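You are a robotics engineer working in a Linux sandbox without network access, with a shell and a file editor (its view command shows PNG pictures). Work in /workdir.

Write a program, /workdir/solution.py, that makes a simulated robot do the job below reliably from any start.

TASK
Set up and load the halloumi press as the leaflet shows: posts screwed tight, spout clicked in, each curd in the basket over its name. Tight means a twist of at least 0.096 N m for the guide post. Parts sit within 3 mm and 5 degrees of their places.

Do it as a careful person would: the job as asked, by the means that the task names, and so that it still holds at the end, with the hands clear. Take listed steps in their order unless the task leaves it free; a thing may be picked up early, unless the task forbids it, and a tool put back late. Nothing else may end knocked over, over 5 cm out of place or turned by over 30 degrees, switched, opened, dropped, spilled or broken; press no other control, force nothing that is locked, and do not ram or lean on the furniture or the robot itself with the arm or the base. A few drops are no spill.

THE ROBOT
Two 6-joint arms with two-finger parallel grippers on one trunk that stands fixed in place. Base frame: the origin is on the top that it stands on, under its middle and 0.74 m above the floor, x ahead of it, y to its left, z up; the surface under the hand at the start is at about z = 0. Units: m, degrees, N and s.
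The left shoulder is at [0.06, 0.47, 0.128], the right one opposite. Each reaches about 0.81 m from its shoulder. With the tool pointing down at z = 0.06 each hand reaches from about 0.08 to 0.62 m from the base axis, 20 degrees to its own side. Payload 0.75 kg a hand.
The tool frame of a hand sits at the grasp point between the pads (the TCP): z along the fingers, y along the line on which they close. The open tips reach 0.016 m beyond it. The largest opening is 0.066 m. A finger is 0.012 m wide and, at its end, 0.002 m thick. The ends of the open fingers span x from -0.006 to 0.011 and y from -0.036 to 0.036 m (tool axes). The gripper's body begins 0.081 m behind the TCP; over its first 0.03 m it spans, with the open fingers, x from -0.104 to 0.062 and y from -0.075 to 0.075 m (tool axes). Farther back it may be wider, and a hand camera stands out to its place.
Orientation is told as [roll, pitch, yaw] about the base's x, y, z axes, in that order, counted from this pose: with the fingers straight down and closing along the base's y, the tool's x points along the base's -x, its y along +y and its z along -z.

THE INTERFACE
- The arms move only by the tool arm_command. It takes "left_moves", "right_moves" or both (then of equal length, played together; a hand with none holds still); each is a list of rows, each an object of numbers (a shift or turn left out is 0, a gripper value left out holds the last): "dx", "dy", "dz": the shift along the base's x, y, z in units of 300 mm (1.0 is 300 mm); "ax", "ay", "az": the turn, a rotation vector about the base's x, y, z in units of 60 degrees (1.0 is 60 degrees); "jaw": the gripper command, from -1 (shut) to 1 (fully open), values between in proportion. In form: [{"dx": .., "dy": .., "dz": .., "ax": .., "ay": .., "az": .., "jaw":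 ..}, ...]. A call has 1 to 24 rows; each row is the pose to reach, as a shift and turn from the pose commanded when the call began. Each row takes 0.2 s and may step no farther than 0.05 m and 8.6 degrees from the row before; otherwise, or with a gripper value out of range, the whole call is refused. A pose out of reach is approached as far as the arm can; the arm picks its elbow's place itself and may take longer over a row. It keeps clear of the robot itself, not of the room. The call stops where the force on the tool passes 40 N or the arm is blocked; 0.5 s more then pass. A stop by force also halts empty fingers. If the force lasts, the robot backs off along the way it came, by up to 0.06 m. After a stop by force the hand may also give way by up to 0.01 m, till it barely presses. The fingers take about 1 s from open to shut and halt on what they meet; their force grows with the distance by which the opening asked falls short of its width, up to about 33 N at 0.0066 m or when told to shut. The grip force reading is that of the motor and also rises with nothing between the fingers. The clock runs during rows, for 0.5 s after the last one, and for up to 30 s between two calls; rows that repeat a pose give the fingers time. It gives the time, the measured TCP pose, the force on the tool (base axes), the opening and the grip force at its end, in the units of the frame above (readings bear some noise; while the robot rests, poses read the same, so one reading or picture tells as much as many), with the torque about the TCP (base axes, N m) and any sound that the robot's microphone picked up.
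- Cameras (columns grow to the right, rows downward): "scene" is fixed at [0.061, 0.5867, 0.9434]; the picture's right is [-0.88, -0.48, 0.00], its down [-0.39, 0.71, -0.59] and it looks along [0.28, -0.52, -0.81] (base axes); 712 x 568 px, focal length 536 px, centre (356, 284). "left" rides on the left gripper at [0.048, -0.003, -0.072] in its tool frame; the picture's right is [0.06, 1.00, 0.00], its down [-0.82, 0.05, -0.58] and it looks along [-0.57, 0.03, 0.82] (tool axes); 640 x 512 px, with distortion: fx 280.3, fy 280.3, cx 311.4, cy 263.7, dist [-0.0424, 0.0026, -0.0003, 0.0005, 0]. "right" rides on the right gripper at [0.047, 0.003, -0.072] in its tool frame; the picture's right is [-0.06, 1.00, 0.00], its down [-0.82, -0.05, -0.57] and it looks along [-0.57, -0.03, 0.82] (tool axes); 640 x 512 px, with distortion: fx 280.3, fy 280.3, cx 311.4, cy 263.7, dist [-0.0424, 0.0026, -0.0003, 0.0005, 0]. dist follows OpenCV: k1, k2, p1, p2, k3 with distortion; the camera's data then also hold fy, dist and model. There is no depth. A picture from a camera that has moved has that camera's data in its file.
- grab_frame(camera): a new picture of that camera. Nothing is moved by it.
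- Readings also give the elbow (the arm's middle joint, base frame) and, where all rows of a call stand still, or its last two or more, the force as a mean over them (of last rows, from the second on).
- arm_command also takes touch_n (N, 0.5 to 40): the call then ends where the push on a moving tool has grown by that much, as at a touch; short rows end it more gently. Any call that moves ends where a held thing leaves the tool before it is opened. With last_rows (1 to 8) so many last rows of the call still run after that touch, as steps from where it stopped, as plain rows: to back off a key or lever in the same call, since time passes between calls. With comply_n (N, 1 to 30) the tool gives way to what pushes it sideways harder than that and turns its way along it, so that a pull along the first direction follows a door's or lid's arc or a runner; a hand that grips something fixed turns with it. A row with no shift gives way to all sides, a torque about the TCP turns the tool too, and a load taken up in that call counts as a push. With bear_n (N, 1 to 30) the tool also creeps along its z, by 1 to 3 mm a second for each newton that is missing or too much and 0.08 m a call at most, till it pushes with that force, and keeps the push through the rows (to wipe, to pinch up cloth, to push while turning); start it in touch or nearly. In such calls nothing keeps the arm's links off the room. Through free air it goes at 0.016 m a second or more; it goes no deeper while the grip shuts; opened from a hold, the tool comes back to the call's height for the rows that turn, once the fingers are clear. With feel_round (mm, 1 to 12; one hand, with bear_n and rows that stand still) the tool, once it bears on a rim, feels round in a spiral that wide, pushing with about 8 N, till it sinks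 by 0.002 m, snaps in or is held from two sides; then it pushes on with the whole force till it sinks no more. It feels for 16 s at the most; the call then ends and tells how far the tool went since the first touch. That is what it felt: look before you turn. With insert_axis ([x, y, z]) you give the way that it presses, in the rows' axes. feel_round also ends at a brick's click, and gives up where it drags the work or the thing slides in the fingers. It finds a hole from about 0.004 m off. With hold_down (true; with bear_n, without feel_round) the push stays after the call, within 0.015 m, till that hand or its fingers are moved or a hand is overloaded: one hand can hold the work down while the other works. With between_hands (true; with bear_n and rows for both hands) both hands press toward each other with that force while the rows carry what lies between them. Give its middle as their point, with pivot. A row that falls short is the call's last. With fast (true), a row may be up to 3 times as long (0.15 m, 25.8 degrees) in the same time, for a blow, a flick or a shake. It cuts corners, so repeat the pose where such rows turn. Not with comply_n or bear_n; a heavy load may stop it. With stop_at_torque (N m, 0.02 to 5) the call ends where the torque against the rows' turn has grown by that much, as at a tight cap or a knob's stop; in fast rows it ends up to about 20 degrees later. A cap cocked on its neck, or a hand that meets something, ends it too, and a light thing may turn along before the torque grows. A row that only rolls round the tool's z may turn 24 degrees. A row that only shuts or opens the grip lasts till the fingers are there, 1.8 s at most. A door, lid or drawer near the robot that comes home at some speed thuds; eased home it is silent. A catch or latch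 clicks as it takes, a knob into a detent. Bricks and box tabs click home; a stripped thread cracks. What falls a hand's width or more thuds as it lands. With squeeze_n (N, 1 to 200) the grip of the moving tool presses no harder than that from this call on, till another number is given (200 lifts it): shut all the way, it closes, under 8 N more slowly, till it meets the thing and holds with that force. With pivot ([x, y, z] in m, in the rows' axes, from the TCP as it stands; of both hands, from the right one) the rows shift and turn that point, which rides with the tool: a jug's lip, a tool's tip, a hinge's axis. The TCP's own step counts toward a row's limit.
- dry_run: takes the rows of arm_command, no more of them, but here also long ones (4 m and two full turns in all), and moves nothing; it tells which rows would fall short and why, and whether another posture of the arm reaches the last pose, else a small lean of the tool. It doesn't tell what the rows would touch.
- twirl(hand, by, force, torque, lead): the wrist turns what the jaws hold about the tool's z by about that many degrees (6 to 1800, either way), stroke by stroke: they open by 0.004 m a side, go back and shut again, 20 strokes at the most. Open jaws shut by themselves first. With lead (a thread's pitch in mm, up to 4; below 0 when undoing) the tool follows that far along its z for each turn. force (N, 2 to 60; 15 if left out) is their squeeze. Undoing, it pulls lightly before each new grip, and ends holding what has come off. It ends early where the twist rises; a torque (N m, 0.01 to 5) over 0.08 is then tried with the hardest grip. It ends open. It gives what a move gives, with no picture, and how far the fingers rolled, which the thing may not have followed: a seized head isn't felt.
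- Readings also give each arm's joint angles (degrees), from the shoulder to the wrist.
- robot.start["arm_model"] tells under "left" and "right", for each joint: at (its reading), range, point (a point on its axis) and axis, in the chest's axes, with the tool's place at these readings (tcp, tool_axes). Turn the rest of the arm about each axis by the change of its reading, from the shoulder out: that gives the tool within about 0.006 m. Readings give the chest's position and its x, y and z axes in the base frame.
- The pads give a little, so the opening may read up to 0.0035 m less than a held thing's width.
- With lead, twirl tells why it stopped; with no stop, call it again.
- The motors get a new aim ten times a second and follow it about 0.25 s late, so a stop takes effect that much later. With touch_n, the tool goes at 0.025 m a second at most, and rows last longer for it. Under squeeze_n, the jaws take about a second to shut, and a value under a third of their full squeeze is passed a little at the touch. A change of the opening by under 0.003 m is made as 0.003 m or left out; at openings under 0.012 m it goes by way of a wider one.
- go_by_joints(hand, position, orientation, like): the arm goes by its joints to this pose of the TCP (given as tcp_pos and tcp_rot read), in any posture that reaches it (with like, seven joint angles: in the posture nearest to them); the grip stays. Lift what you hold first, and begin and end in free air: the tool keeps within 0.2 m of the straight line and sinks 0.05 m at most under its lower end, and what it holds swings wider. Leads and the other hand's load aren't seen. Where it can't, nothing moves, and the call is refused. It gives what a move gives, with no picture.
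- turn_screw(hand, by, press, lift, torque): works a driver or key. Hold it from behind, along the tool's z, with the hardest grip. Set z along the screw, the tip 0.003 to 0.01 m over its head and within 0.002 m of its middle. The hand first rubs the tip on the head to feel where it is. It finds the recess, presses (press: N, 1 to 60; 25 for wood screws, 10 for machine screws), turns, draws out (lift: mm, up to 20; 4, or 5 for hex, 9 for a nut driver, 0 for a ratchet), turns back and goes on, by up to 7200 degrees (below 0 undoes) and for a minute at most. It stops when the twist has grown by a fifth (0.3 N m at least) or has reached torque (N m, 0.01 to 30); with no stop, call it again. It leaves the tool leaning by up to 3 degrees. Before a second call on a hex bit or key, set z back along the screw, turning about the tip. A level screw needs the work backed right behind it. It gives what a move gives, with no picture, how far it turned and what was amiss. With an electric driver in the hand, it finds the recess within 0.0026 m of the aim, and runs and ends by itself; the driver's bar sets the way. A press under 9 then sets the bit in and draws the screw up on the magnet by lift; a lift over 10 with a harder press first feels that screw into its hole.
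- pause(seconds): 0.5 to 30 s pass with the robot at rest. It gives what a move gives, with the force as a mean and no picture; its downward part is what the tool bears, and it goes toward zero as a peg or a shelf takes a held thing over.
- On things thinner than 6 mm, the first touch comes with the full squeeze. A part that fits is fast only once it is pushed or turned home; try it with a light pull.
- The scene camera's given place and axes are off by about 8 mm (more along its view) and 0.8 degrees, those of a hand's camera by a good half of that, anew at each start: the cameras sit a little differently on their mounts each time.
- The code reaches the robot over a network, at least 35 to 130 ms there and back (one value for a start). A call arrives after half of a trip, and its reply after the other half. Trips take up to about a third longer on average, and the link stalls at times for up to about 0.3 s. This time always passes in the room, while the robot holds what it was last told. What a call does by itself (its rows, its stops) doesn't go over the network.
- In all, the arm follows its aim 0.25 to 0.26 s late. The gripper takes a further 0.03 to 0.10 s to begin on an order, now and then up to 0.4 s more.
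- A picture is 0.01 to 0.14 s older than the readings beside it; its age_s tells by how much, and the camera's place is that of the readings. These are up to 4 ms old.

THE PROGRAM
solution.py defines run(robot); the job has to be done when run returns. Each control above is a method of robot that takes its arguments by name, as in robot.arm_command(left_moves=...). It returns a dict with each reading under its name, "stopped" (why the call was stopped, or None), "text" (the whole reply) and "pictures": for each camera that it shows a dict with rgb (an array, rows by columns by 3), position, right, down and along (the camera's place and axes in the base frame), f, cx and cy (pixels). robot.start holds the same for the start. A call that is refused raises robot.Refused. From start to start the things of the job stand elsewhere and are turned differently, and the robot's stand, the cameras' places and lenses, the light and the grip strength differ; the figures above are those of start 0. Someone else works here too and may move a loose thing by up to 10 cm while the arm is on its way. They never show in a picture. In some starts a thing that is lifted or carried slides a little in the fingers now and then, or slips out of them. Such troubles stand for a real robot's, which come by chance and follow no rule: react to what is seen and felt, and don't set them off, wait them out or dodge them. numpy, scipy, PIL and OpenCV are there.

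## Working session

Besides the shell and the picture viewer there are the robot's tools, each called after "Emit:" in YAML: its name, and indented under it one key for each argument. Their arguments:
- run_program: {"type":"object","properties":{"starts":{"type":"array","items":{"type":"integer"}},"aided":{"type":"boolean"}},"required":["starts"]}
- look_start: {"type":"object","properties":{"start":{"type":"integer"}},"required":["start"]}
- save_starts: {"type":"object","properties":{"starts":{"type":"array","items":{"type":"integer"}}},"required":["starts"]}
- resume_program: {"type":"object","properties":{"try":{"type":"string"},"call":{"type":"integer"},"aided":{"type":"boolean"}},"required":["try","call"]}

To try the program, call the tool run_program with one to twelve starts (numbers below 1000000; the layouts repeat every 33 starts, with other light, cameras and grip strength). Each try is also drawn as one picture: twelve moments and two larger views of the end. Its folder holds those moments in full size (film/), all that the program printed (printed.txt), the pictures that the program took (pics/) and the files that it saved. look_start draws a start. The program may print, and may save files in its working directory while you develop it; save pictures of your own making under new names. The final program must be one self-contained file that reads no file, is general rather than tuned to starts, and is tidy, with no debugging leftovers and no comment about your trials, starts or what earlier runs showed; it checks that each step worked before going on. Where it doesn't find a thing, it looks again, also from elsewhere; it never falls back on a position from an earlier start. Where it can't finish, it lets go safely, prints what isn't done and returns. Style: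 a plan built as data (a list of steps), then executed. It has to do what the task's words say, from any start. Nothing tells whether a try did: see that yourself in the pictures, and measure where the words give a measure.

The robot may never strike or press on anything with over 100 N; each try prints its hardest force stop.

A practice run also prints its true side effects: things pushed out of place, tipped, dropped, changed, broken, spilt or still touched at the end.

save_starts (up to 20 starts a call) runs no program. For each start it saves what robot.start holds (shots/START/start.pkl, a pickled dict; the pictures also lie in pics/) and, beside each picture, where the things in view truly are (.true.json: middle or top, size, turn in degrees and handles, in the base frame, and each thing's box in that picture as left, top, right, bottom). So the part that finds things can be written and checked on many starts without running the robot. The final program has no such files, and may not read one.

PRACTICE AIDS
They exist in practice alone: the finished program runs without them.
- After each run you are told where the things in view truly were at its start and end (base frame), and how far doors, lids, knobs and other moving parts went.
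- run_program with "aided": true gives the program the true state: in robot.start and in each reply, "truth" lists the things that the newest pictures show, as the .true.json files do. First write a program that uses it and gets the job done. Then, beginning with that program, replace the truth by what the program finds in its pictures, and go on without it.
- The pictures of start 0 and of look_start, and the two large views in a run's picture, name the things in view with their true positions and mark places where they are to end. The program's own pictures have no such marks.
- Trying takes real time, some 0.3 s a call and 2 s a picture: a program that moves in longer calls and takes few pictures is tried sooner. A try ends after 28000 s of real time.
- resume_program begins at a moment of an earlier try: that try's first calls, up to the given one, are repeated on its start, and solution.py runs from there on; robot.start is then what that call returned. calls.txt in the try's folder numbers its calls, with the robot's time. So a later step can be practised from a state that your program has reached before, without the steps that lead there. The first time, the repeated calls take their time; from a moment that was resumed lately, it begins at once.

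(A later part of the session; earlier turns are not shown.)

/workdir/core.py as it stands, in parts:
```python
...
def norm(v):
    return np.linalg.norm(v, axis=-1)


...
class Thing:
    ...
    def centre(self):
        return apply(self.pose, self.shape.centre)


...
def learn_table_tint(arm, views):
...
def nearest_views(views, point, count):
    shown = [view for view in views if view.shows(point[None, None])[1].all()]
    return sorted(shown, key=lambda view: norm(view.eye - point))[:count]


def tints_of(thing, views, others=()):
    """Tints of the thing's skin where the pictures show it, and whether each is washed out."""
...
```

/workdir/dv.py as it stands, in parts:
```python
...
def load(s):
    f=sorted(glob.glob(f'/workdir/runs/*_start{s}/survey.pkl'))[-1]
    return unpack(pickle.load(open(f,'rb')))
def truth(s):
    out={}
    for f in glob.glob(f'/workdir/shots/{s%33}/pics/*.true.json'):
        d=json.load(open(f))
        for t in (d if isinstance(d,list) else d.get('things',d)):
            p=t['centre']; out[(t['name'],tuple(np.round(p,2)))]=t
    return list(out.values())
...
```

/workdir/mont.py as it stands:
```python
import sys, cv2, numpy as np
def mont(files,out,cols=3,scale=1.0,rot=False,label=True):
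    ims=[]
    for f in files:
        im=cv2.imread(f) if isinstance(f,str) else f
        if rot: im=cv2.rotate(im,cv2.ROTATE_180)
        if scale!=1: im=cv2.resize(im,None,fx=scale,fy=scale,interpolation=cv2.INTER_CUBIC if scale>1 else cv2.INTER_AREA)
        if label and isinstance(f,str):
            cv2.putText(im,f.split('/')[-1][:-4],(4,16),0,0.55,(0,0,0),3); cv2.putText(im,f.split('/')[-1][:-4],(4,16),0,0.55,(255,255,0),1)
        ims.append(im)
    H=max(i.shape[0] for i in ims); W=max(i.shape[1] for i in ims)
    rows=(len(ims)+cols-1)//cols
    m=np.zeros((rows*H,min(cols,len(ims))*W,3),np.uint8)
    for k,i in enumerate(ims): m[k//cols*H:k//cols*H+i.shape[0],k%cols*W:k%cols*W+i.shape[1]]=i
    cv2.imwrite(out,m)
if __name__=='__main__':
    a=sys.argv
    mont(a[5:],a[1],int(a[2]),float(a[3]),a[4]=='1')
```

Emit:
resume_program:
  try: "023_start0"
  call: 195

```text
start 0: the program ran to its end; ended at 843 s after 116 calls; force stops 0; side effects: none; picture: runs/024_start0/film.png
truly, at the start (base frame, m): draining board middle [0.38, -0.047, 0.048], turned -90.0 degrees; whey cup middle [0.281, -0.529, 0.023], turned 87.0 degrees; rush basket middle [0.28, 0.264, 0.018], turned 64.0 degrees; plain curd middle [0.272, -0.384, 0.022], turned 71.0 degrees; curd follower middle [0.547, 0.263, 0.015], turned 32.0 degrees; rush basket middle [0.165, 0.239, 0.018], turned 116.0 degrees; mint curd middle [0.156, -0.302, 0.022], turned -140.0 degrees; curd follower middle [0.433, 0.327, 0.015], turned -145.0 degrees; rush basket middle [0.187, 0.356, 0.018], turned -160.0 degrees; plain curd middle [0.711, -0.398, 0.022], turned -105.0 degrees; curd follower middle [0.644, 0.276, 0.015], turned -104.0 degrees; rush basket middle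 [0.43, 0.202, 0.018], turned 147.0 degrees; chilli curd middle [0.462, -0.403, 0.022], turned -178.0 degrees; curd follower middle [0.567, 0.356, 0.015], turned -12.0 degrees; press beam middle [0.238, -0.02, 0.028], turned -92.0 degrees; press weight middle [0.46, -0.502, 0.015], turned 145.0 degrees
truly, at the end (base frame, m): draining board middle [0.383, -0.049, 0.048], turned -89.0 degrees; whey cup middle [0.281, -0.529, 0.023], turned 87.0 degrees; rush basket middle [0.28, 0.264, 0.018], turned 64.0 degrees; plain curd middle [0.272, -0.384, 0.022], turned 71.0 degrees; curd follower middle [0.547, 0.263, 0.015], turned 32.0 degrees; rush basket middle [0.165, 0.239, 0.018], turned 116.0 degrees; mint curd middle [0.156, -0.302, 0.022], turned -140.0 degrees; curd follower middle [0.433, 0.327, 0.015], turned -145.0 degrees; rush basket middle [0.187, 0.356, 0.018], turned -160.0 degrees; plain curd middle [0.711, -0.398, 0.022], turned -105.0 degrees; curd follower middle [0.644, 0.276, 0.015], turned -104.0 degrees; rush basket middle [0.43, 0.202, 0.018], turned 147.0 degrees; chilli curd middle [0.462, -0.403, 0.022], turned -178.0 degrees; curd follower middle [0.567, 0.356, 0.015], turned -12.0 degrees; press beam middle [0.238, -0.02, 0.028], turned -92.0 degrees; press weight middle [0.46, -0.502, 0.015], turned 145.0 degrees
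]     grip w 17.0 f 18.3 F [1.5 0.7 0.7] M [-0.18, 0.11, -0.03]
[247] RES 20 0.1 turned 59.0 tau -0.22 False
[250]     settle [ 0.8  0.8 -0.5] -> [-0.5 -0.1 -0.5 -0.1  0.2 -0.3] in 1
[251]     grip w 17.0 f 18.5 F [-0.9  0.  -0.4] M [-0.16, 0.06, -0.04]
[252] RES 20 0.14 turned 59.2 tau -0.19 False
[255]     settle [ 0.1 -0.8 -0.6] -> [ 0.3  0.3 -0.5  0.2  0.   0. ] in 1
[256]     grip w 17.0 f 18.7 F [-5.2 -3.5 -0.1] M [0.16, -0.1, 0.01]
[257] RES 20 0.18 turned 58.9 tau -0.19 False
[261]     settle [0.2 1.  1.2] -> [-0.1  0.4  0.6 -0.  -0.1  0.3] in 2
[262]     grip w 17.0 f 18.4 F [2.1 2.3 0.5] M [-0.18, 0.14, -0.06]
[263] RES 20 0.22 turned 59.4 tau -0.20 False
[266]     settle [-1.2 -0.5 -0.7] -> [ 0.4  0.3 -0.6  0.2 -0.1 -0.1] in 1
[267]     grip w 17.0 f 18.9 F [-4.2 -2.8 -0.2] M [0.0, -0.13, -0.04]
[268] RES 20 0.26 turned 59.0 tau -0.18 False
[271]     settle [-0.2  0.9 -0.3] -> [-0.1 -0.3 -0.4 -0.2 -0.1  0.1] in 1
[272]     grip w 16.6 f 32.4 F [-2.8 -3.   1.6] M [0.12, -0.03, 0.0]
[273]    !! stopped in row 5 (right hand): the torque grew by the amount asked; the commanded pose is now the measured one
[273] RES 200 0.1 turned 10.7 tau 0.20 True
[276]     settle [ 0.9 -0.4 -0.1] -> [-0.2  0.1  0.   0.2  0.1 -0.2] in 1
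[277]     grip w 16.6 f 33.0 F [1.5 1.4 2.5] M [0.04, 0.15, -0.14]
[278]    !! stopped in row 16 (right hand): the torque grew by the amount asked; the commanded pose is now the measured one
[278] RES 200 0.14 turned 43.7 tau 0.21 True
[282]     settle [-0.2  1.1  1.7] -> [-0.  -0.3  1.2 -0.1 -0.1 -0.4] in 2
[283]     grip w 17.0 f 33.6 F [-1.9 -1.4  0.1] M [0.02, -0.23, -0.02]
[284] RES 200 0.18 turned 59.2 tau -0.28 False
[287]     settle [-0.7 -0.1 -2.2] -> [ 0.3 -0.3  0.5  0.2 -0.3  0. ] in 1
[288]     grip w 17.0 f 32.8 F [5.8 5.3 4.3] M [0.03, 0.22, -0.13]
[289] RES 200 0.22 turned 58.6 tau -0.28 False
[295]     settle [0.8 0.  1.4] -> [ 0.4 -0.3  0.4 -0.1  0.2  0.1] in 4
[296]     grip w 17.0 f 33.6 F [-2.3 -2.3 -0.5] M [0.15, -0.09, 0.05]
[297] RES 200 0.26 turned 59.1 tau -0.27 False
[300]     settle [-0.7 -1.2 -1.2] -> [-0.1 -0.1 -1.3  0.3  0.2  0. ] in 1
[301]     grip w 17.0 f 33.2 F [5.1 4.1 2.3] M [-0.09, 0.07, 0.01]
[302] RES 200 0.32 turned 59.0 tau -0.24 False
[307]     settle [0.6 0.4 2.6] -> [-0.1 -0.   0.3 -0.1  0.  -0.1] in 3
[308]     grip w 17.0 f 33.2 F [-2.7 -1.2  0.4] M [0.08, 0.02, 0.02]
[309] RES 200 0.4 turned 59.0 tau -0.29 False
[311]     settle [ 0.4  0.1 -0.6] -> [ 0.4  0.1 -0.6 -0.1 -0.1 -0.4] in 0
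```

```bash
cd /workdir && grep "RES\|!!" runs/024_start0/printed.txt | cut -c1-200
```

```text
[203] RES None 0.02 turned 59.8 tau -0.11 False
[207] RES None 0.04 turned 59.3 tau -0.08 False
[210] RES None 0.06 turned 59.2 tau -0.10 False
[213] RES None 0.1 turned 59.4 tau -0.08 False
[216] RES None 0.14 turned 59.7 tau -0.05 False
[221] RES 12 0.04 turned 59.2 tau -0.16 False
[225] RES 12 0.07 turned 59.4 tau -0.17 False
[230] RES 12 0.1 turned 59.4 tau -0.16 False
[234] RES 12 0.14 turned 59.0 tau -0.18 False
[238] RES 12 0.18 turned 59.3 tau -0.18 False
[242] RES 20 0.07 turned 59.3 tau -0.18 False
[247] RES 20 0.1 turned 59.0 tau -0.22 False
[252] RES 20 0.14 turned 59.2 tau -0.19 False
[257] RES 20 0.18 turned 58.9 tau -0.19 False
[263] RES 20 0.22 turned 59.4 tau -0.20 False
[268] RES 20 0.26 turned 59.0 tau -0.18 False
[273]    !! stopped in row 5 (right hand): the torque grew by the amount asked; the commanded pose is now the measured one
[273] RES 200 0.1 turned 10.7 tau 0.20 True
[278]    !! stopped in row 16 (right hand): the torque grew by the amount asked; the commanded pose is now the measured one
[278] RES 200 0.14 turned 43.7 tau 0.21 True
[284] RES 200 0.18 turned 59.2 tau -0.28 False
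[289] RES 200 0.22 turned 58.6 tau -0.28 False
[297] RES 200 0.26 turned 59.1 tau -0.27 False
[302] RES 200 0.32 turned 59.0 tau -0.24 False
[309] RES 200 0.4 turned 59.0 tau -0.29 False
```

```bash
cd /workdir
python3 - <<'E'
from dv import *
import collections
for s in range(33):
    c=collections.Counter(t['name'] for t in truth(s))
    print(s,c['plain curd'],c['mint curd'],c['chilli curd'],end=' | ')
print()
E
cat t_col.py | head -30
cat > /tmp/t.py <<'E'
import sys; sys.path.insert(0,'/workdir')
from dv import *
for st in (0,1,2,3,5,7,9,11,14,17,20,24,28,32):
    A,V=load(st); TR=truth(st)
    for a in A.values(): a.table_tint=np.zeros(3,np.float32); learn_table_tint(a,[v for v in V if v.arm is a])
    things=[Thing(k,T) for k,T in pickle.load(open(f'v/things{st}.pkl','rb'))]; out=[]
    for t in things:
        if t.kind=='curd':
            n=min(TR,key=lambda x:norm(np.array(x['centre'])[:2]-t.centre[:2]))['name']
            ti,w=tints_of(t,nearest_views(V,t.centre,4),[o for o in things if o is not t])
            out.append('%s %.2f %.2f'%(n[:5],np.percentile(ti[:,1],80),np.percentile(ti[:,2]-ti[:,1],80)))
    print(st,*sorted(out),sep=' | ')
E
python3 /tmp/t.py
```

```text
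0 2 1 1 | 1 2 1 1 | 2 2 1 1 | 3 1 1 1 | 4 2 1 0 | 5 2 1 1 | 6 2 1 1 | 7 2 1 1 | 8 2 1 1 | 9 2 1 1 | 10 2 1 1 | 11 2 1 1 | 12 2 1 1 | 13 2 1 1 | 14 2 1 1 | 15 2 1 1 | 16 2 1 1 | 17 2 1 1 | 18 2 1 1 | 19 2 1 1 | 20 2 1 1 | 21 2 1 1 | 22 2 1 1 | 23 2 1 1 | 24 2 1 1 | 25 2 1 1 | 26 2 1 1 | 27 2 1 1 | 28 2 1 0 | 29 2 1 1 | 30 2 1 1 | 31 2 1 1 | 32 2 1 1 | 
from dv import *
K={'draining board':'board','whey cup':'cup','rush basket':'basket','plain curd':'plain','mint curd':'mint','chilli curd':'chilli','curd follower':'follower','press beam':'beam','press weight':'weight','whey spout':'spout','guide post':'post'}
TINT=np.array([[.3,.5,.2],[1,-1,0],[0,1,-1]],np.float32)
def tint(v):
    t=np.log(cv2.GaussianBlur(v.rgb.astype(np.float32),(0,0),0.8)+10)@TINT.T
    X,Y=np.meshgrid(np.arange(0.1,0.8,0.01),np.arange(-0.62,0.62,0.01)); P=np.stack([X,Y,0*X],-1)
    px=v.project(P); ok=v.inside(px)&(((P-v.eye)@v.pose[:3,2])>0.05)&(v.sample(px,v.clear_mask().astype(np.float32))>0.99)&(norm(P-v.eye)<0.6)
    s=v.sample(px,t)[ok]; m=np.median(s,0)
    return t,m,s
S={}
for st in [0,1,2,3,5,7,9,11,14,17,20,24,28,32]:
    a,V=load(st); TR=truth(st); ms=[]
    for v in V:
        t,m,s=tint(v); ms.append(m); cm=v.clear_mask().astype(np.float32)
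        S.setdefault('table',[]).append((s-m)[::20])
        for th in TR:
            k=K.get(th['name'],th['name']); c=np.array(th['centre'])
            if k=='board': P=c*[1,1,0]+about_z(np.radians(th['yaw']+90))@np.array([0.045,0,0])+np.array([[x,y,.086] for x in(-.04,.04) for y in np.arange(-.16,.16,.03)])
            elif k=='beam': P=c*[1,1,0]+np.array([[x,0,.016] for x in (-.12,-.1,-.03,0,.03,.1,.12)])@about_z(np.radians(th['yaw'])).T
            elif k=='post': P=c+np.array([[x,0,0] for x in np.arange(-.04,.041,.01)])@about_z(np.radians(th['yaw'])).T
            else:
                r=0.005 if k=='spout' else 0.016; P=c+np.array([[r*np.cos(a)*f,r*np.sin(a)*f,0] for a in np.arange(0,6.28,.8) for f in(.5,1)])
            px=v.project(P)[None]; ok=v.inside(px)&(v.sample(px,cm)>.99)&((P-v.eye)@v.pose[:3,2]>.05)&(norm(P-v.eye)<0.5)&((v.eye-P)[:,2]/norm(P-v.eye)>.75)
            if ok.any(): S.setdefault(k,[]).append(v.sample(px,t)[ok]-m)
    ms=np.array(ms); print(st,'table L',ms[:12].mean(0),ms[:12].std(0),'R',ms[12:].mean(0),ms[12:].std(0),[t['name'] for t in TR if t['name'] in('guide post','whey spout')])
for k,s in S.items():
    s=np.vstack(s); q=np.percentile(s,[5,25,50,75,95],axis=0); print(k,len(s),*q.T)
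pickle.dump(S,open('v/col.pkl','wb'))
0 | chill 0.16 -0.01 | mint  -0.17 0.34 | plain -0.09 -0.01 | plain -0.14 -0.03
1 | chill 0.16 -0.04 | mint  -0.16 0.33 | plain -0.16 -0.04 | plain -0.16 -0.04
2 | chill 0.15 0.00 | mint  -0.19 0.34 | plain -0.12 -0.02 | plain -0.17 -0.03
3 | chill 0.15 0.05 | mint  -0.19 0.29 | plain -0.12 -0.03 | whey  -0.06 0.01
5 | chill 0.14 0.03 | mint  -0.14 0.34 | plain -0.12 -0.03 | plain -0.13 -0.02
7 | chill 0.23 0.03 | mint  -0.12 0.28 | plain -0.10 -0.13 | plain -0.11 -0.13
9 | chill 0.18 0.01 | mint  -0.16 0.28 | plain -0.12 -0.01 | plain -0.19 -0.03
11 | chill 0.15 0.01 | mint  -0.20 0.31 | plain -0.11 -0.00 | plain -0.13 -0.03
14 | chill 0.17 -0.05 | mint  -0.18 0.31 | plain -0.11 -0.03 | plain -0.12 -0.03
17 | chill 0.16 -0.04 | mint  -0.17 0.33 | plain -0.12 -0.02 | plain -0.13 -0.02
20 | chill 0.18 -0.03 | mint  -0.21 0.32 | plain -0.12 -0.02 | plain -0.18 -0.03
24 | chill 0.16 -0.02 | mint  -0.15 0.31 | plain -0.12 -0.03 | plain -0.16 -0.02
28 | mint  -0.15 0.34 | plain -0.13 -0.03 | plain -0.16 -0.05 | whey  0.18 -0.01
32 | chill 0.15 0.01 | mint  -0.24 0.34 | plain -0.12 0.03 | plain -0.12 0.04
```

```bash
cd /workdir && ls && wc -l src/*.py && cat build.py
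```

```text
__pycache__
an1.py
an10.py
an2.py
an3.py
an4.py
an5.py
an6.py
an7.py
an8.py
an9.py
build.py
core.py
devlib.py
dims.py
dv.py
geo.py
kin.py
m1.py
m2.py
m3.py
m4.py
m5.py
mont.py
pics
runs
sfm.py
shots
solution.py
src
start0
state
t_cal.py
t_col.py
t_det.py
t_det2.py
t_leaf.py
t_mos.py
t_plan.py
t_show.py
t_wall.py
v
x_dev.py
x_e1.py
x_ident.py
x_ident2.py
x_servo.py
x_simple.py
x_survey.py
  143 src/a_base.py
  126 src/b_shapes.py
  205 src/c_sight.py
  142 src/d_arm.py
  114 src/e_calibration.py
  192 src/f_finding.py
  257 src/g_planning.py
  150 src/h_workshop.py
 1329 total
import glob,sys
src=''.join(open(f).read() for f in sorted(glob.glob('/workdir/src/*.py'))).rstrip()+'\n'
open('/workdir/core.py','w').write(src)
if len(sys.argv)>1:
    extra=''.join('\n\n'+open(f).read() for f in sys.argv[1:] if f!='final')
    open('/workdir/solution.py','w').write(src+extra)
```

```bash
cd /workdir && cat src/a_base.py src/b_shapes.py
```

```text
"""Sets up and loads the halloumi press in the order of its leaflet.

The arms first calibrate themselves from their own pictures. Every part has a
mesh model that is fitted to the edges in those pictures: on the table, in the
fingers and in its place. The job is a list of steps, each one checked by sight.
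"""
import functools
import itertools
from dataclasses import dataclass, replace

import cv2
import numpy as np
from scipy import sparse
from scipy.optimize import linear_sum_assignment
from scipy.spatial import cKDTree
from scipy.spatial.transform import Rotation

MM = 0.001
DEG = np.pi / 180
UP = np.array([0.0, 0.0, 1.0])
HANDS = ("left", "right")
SIDE = {"left": 1, "right": -1}


class Trouble(Exception):
    """A step did not go as it should."""


# ---------------------------------------------------------------- rigid poses

def turn(vector):
    return Rotation.from_rotvec(vector).as_matrix()


def turn_of(matrix):
    return Rotation.from_matrix(matrix).as_rotvec()


def spinner(axis):
    """A function that gives the rotations about this axis by an angle or an array of them."""
    cross = np.cross(np.eye(3), axis)
    return lambda a: np.eye(3) + np.multiply.outer(np.sin(a), cross) + np.multiply.outer(1 - np.cos(a), cross @ cross)


about_x, about_y, about_z = map(spinner, np.eye(3))


def pose(position=(0, 0, 0), rotation=np.eye(3)):
    T = np.zeros((*np.broadcast_shapes(np.shape(position)[:-1], rotation.shape[:-2]), 4, 4))
    T[..., :3, :3], T[..., :3, 3], T[..., 3, 3] = rotation, position, 1
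    return T


def inverse(T):
    return pose(-T[:3, :3].T @ T[:3, 3], T[:3, :3].T)


def apply(T, points):
    """The points as the pose, or each of several poses, puts them."""
    return np.asarray(points) @ T[..., :3, :3].swapaxes(-1, -2) + (T[:3, 3] if T.ndim == 2 else T[..., None, :3, 3])


def shifted(T, shift):
    return pose(T[..., :3, 3] + shift, T[..., :3, :3])


def nudged(T, twist):
    """T shifted by twist[:3] and turned about its own origin by twist[3:]."""
    return pose(T[:3, 3] + twist[:3], turn(twist[3:]) @ T[:3, :3])


def twist_between(A, B):
    return np.r_[B[:3, 3] - A[:3, 3], turn_of(B[:3, :3] @ A[:3, :3].T)]


def norm(v):
    return np.linalg.norm(v, axis=-1)


def unit(v):
    return v / np.maximum(norm(v), 1e-12)[..., None]


def orthonormal(matrix):
    u, _, v = np.linalg.svd(matrix)
    return u @ v


def wrap(angle):
    return (angle + np.pi) % (2 * np.pi) - np.pi


def heading(T):
    return np.arctan2(T[1, 0], T[0, 0])


def lean(T):
    return np.arccos(np.clip(T[..., 2, 2], -1, 1))


def tool_axes(yaw, tilt=0.0):
    """Fingers down, then tilted by tilt toward the compass direction yaw."""
    return about_z(yaw) @ about_y(np.pi - tilt)


# ----------------------------------------------------------------- kinematics

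LINKS = np.array([[0, 0, 0], [0, 0, 0], [0.05955, 0, 0.3], [0, 0, 0.2], [0, 0, 0.1], [0, 0, 0.1047]])
TCP_BEYOND_ROLL = 0.095
JOINT_LOW = np.array([-120, -95, 29, -130, 18, -166]) * DEG
JOINT_HIGH = np.array([120, 66, 165, 130, 120, 166]) * DEG


def forward(shoulder, q):
    """The tool pose, and each joint's point and axis, for one set of angles or many."""
    R, p, points, axes = about_z(0 * q[..., 0]), shoulder, [], []
    for i, link in enumerate(LINKS):
        bends = i in (1, 2, 4)
        p = p + R @ link
        points.append(p)
        axes.append(R[..., 1 if bends else 2])
        R = R @ (about_y if bends else about_z)(q[..., i])
    return pose(p + R[..., 2] * TCP_BEYOND_ROLL, R), np.stack(points, -2), np.stack(axes, -2)


def backward(shoulder, T, least_elbow=0.0):
    """Joint angles with the elbow up and the wrist unflipped. Out of reach, the hand falls short."""
    wrist = T[..., :3, 3] - T[..., :3, 2] * (LINKS[5, 2] + TCP_BEYOND_ROLL) - shoulder
    upper, fore, crook = norm(LINKS[2]), LINKS[3, 2] + LINKS[4, 2], np.arctan2(LINKS[2, 0], LINKS[2, 2])
    bend = np.arccos(np.clip((norm(wrist) ** 2 - upper ** 2 - fore ** 2) / (2 * upper * fore), -1, 1))
    bend = np.maximum(bend, least_elbow - crook)
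    waist = np.arctan2(wrist[..., 1], wrist[..., 0])
    lift = (np.arctan2(norm(wrist[..., :2]), wrist[..., 2]) - crook
            - np.arctan2(fore * np.sin(bend), upper + fore * np.cos(bend)))
    W = (about_z(waist) @ about_y(lift + bend + crook)).swapaxes(-1, -2) @ T[..., :3, :3]
    return np.stack([waist, lift, bend + crook, np.arctan2(W[..., 1, 2], W[..., 0, 2]),
                     lean(W), np.arctan2(W[..., 2, 1], -W[..., 2, 0])], -1)


def within_limits(q, grace=0.0):
    return bool(((JOINT_LOW - grace < q) & (q < JOINT_HIGH + grace)).all())


# --------------------------------------------------------------------- shapes
# A shape is a list of lofts: stacks of closed rings of points, in millimetres.

def lathe(profile, x=0.0, y=0.0, sides=32):
    """A round body from (radius, height) pairs, bottom first and up the outside."""
    a = np.arange(sides) * 2 * np.pi / sides
    return np.array([np.c_[x + r * np.cos(a), y + r * np.sin(a), np.full(sides, z)] for r, z in profile])


def solid(*rings):
    """A convex body between anticlockwise rings, closed at both ends."""
    rings = np.array(rings, float)
    ends = [np.broadcast_to(ring.mean(0), ring.shape) for ring in (rings[0], rings[-1])]
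    return np.array([ends[0], *rings, ends[1]])


def prism(outline, z0, z1):
    return solid(*[[(x, y, z) for x, y in outline] for z in (z0, z1)])


def box(x0, x1, y0, y1, z0, z1):
    return prism([(x0, y0), (x1, y0), (x1, y1), (x0, y1)], z0, z1)


def hoop(inner, outer, z0, z1, x=0.0, y=0.0):
    return lathe([(outer, z0), (outer, z1), (inner, z1), (inner, z0)], x, y, 24)


def mirrored(loft):
    return loft[:, ::-1] * [1, -1, 1]


class Shape:
    """Triangles (what it hides), edge samples (what it looks like) and skin points (what it touches)."""

    def __init__(self, lofts, step=2.0, grain=3.0):
        self.lofts = [rings.reshape(-1, 3) * MM for rings in lofts]
        triangles, edges = [], []
        for rings in lofts:
            ahead = np.roll(rings, -1, 1)
            a, b, c, d = rings[:-1], ahead[:-1], ahead[1:], rings[1:]
            normal = unit(np.cross(c - a, d - b))
            triangles += [np.stack([a, b, c], 2), np.stack([a, c, d], 2)]
            padded = np.concatenate([-normal[:1], normal, -normal[-1:]])
            edges.append(np.stack([rings, ahead, padded[:-1], padded[1:]], 2).reshape(-1, 4, 3))
            walls = slice(int(np.ptp(rings[0], axis=0).max() == 0),
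                          len(a) - int(np.ptp(rings[-1], axis=0).max() == 0))
            edges.append(np.stack([a, d, np.roll(normal, 1, 1), normal], 2)[walls].reshape(-1, 4, 3))
        triangles = np.concatenate([t.reshape(-1, 3, 3) for t in triangles])
        area = norm(np.cross(triangles[:, 1] - triangles[:, 0], triangles[:, 2] - triangles[:, 0])) / 2
        self.triangles = triangles[area > 1e-6] * MM

        edges = np.concatenate(edges)
        count = np.ceil(norm(edges[:, 1] - edges[:, 0]) / step).astype(int)
        share = np.concatenate([(np.arange(n) + 0.5) / max(n, 1) for n in count])[:, None]
        edges = np.repeat(edges, count, 0)
        self.points = (edges[:, 0] * (1 - share) + edges[:, 1] * share) * MM
        self.tangents = unit(edges[:, 1] - edges[:, 0])
        self.normals = edges[:, 2:]
        self.crease = (self.normals[:, 0] * self.normals[:, 1]).sum(1) < 0.7

        rng = np.random.default_rng(0)
        chosen = rng.choice(len(area), int(6 * area.sum() / grain ** 2), p=area / area.sum())
        skin = np.einsum("nk,nkd->nd", rng.dirichlet([1, 1, 1], len(chosen)), triangles[chosen])
        skin = np.vstack([self.points[self.crease] / MM, skin])
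        self.skin = skin[np.unique(np.floor(skin / grain), axis=0, return_index=True)[1]] * MM
        corners = self.triangles.reshape(-1, 3)
        self.centre = (corners.min(0) + corners.max(0)) / 2
        self.radius = norm(corners - self.centre).max()


# The board's frame: origin on the table under the middle of its top, x away from the names.
DECK = 86
FRONT = -49.5
RING_Y = (99, 33, -33, -99)
STUD_Y = 157
STUD_TOP = 95.5
CUP_SEAT = (-105, 0, 7.5)
CRADLE_SEAT = (FRONT - 1.3, 0, 68)
PEG_Y = 66
PEG_TOP = 55
BEAM_TOP = 16
POST_LENGTH = 125
CURD_HEIGHT = 44
BASKET_FLOOR = 3
FOLLOWER_HEIGHT = 30
SLATE_TOP = 5.3

SPOUT_WALLS = [box(0, 21.4, 9.2, 11.8, 2, 16), prism([(21.4, 9.2), (49, 4.5), (49, 6.7), (21.4, 11.8)], 2, 10)]
BOARD_SIDES = [box(-59.5, 59.5, 130, 159.5, 0, 61), box(-70, FRONT, 13.2, 16.4, 66.5, 71.5),
               lathe([(3.7, DECK), (3.7, STUD_TOP), (0, STUD_TOP)], 0, STUD_Y, 16)]
SHAPES = {
    "board": Shape([box(FRONT, -FRONT, -179.7, 179.7, 61, DECK), box(-139, -39.5, -34, 34, 0, 7.5),
                    box(-39.5, -8.5, -130, 130, 0, 7), box(-70, FRONT, -16.4, 16.4, 59, 66.5),
                    hoop(24.1, 28.1, 7.5, 13, CUP_SEAT[0]), *[hoop(27, 31.7, DECK, 90.4, 0, y) for y in RING_Y],
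                    *BOARD_SIDES, *map(mirrored, BOARD_SIDES)], step=3),
    "beam": Shape([box(-18, 18, -176, 176, 0, BEAM_TOP),
                   *[lathe([(10, BEAM_TOP), (10, BEAM_TOP - 0.5)], 0, y, 24) for y in (-STUD_Y, STUD_Y)],
                   *[lathe([(6, BEAM_TOP), (6, 50), (3.7, PEG_TOP), (0, PEG_TOP)], 0, y, 16) for y in (-PEG_Y, PEG_Y)]]),
    "post": Shape([lathe([(0, 0), (15.5, 0), (15.5, 12), (9, 12), (9, 115), (6, POST_LENGTH), (0, POST_LENGTH)])]),
    "cup": Shape([lathe([(0, 0), (22.8, 0), (26.2, 46), (23, 46), (20.6, 3), (0, 3)])]),
    "spout": Shape([prism([(0, -11.8), (21.4, -11.8), (49, -6.7), (49, 6.7), (21.4, 11.8), (0, 11.8)], 0, 2),
                    *SPOUT_WALLS, *map(mirrored, SPOUT_WALLS)], step=1.5, grain=2),
    "basket": Shape([lathe([(0, 0), (24.8, 0), (29, 35.8), (25.6, 35.8), (22.5, BASKET_FLOOR), (0, BASKET_FLOOR)])]),
    "curd": Shape([lathe([(0, 0), (20.4, 0), (24.2, CURD_HEIGHT - 2), (22.5, CURD_HEIGHT), (0, CURD_HEIGHT)])]),
    "follower": Shape([lathe([(0, 0), (23.5, 0), (23.5, 7.8), (8.9, 7.8), (8.9, FOLLOWER_HEIGHT), (0, FOLLOWER_HEIGHT)])]),
    "weight": Shape([lathe([(6.5, 0), (25, 0), (25, 30), (6.5, 30), (6.5, 0)])]),
    "leaflet": Shape([solid([(0, -210, 4), (3, -210, 4), (3, 210, 4), (0, 210, 4)],
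                            [(148, -210, 266), (151, -210, 266), (151, 210, 266), (148, 210, 266)]),
                      box(3, 160, -210, 210, 0, 4)], step=6, grain=6),
    "slate": Shape([box(-165, 165, -33.6, 33.6, 0, SLATE_TOP)], step=4, grain=4),
}

# The robot's own bases and pole; one finger in the tool's axes, its gripping face at y = 0; the gripper's body.
FIXTURES = Shape([*[lathe([(105, 0), (105, 20), (70, 20), (70, 170), (0, 170)], 60, y) for y in (-470, 470)],
                  lathe([(58, 0), (58, 45), (40, 45), (40, 110), (30, 110), (30, 700), (0, 700)], -18)], step=5, grain=5)
FINGER_BLADE = solid([(-28, 7, -56), (19, 7, -56), (11, 31, -56), (-16, 31, -56)],
                     [(-16, 4, -25), (15, 4, -25), (10.5, 31, -25), (-6, 16, -25)],
                     [(-2, 0, 15.4), (7, 0, 17.9), (7, 2, 17.9), (-2, 2, 15.4)])
FINGER_ROOT = box(-30, 26, 7, 42, -81, -42)
FINGERS = {1: Shape([FINGER_BLADE, FINGER_ROOT], step=4, grain=5),
           -1: Shape([mirrored(FINGER_BLADE), mirrored(FINGER_ROOT)], step=4, grain=5)}
GRIPPER_BODY = Shape([box(-104, 62, -75, 75, -112, -81), box(-60, 40, -45, 45, -220, -112),
                      box(30, 62, -22, 22, -95, -62)], step=10, grain=14)
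```

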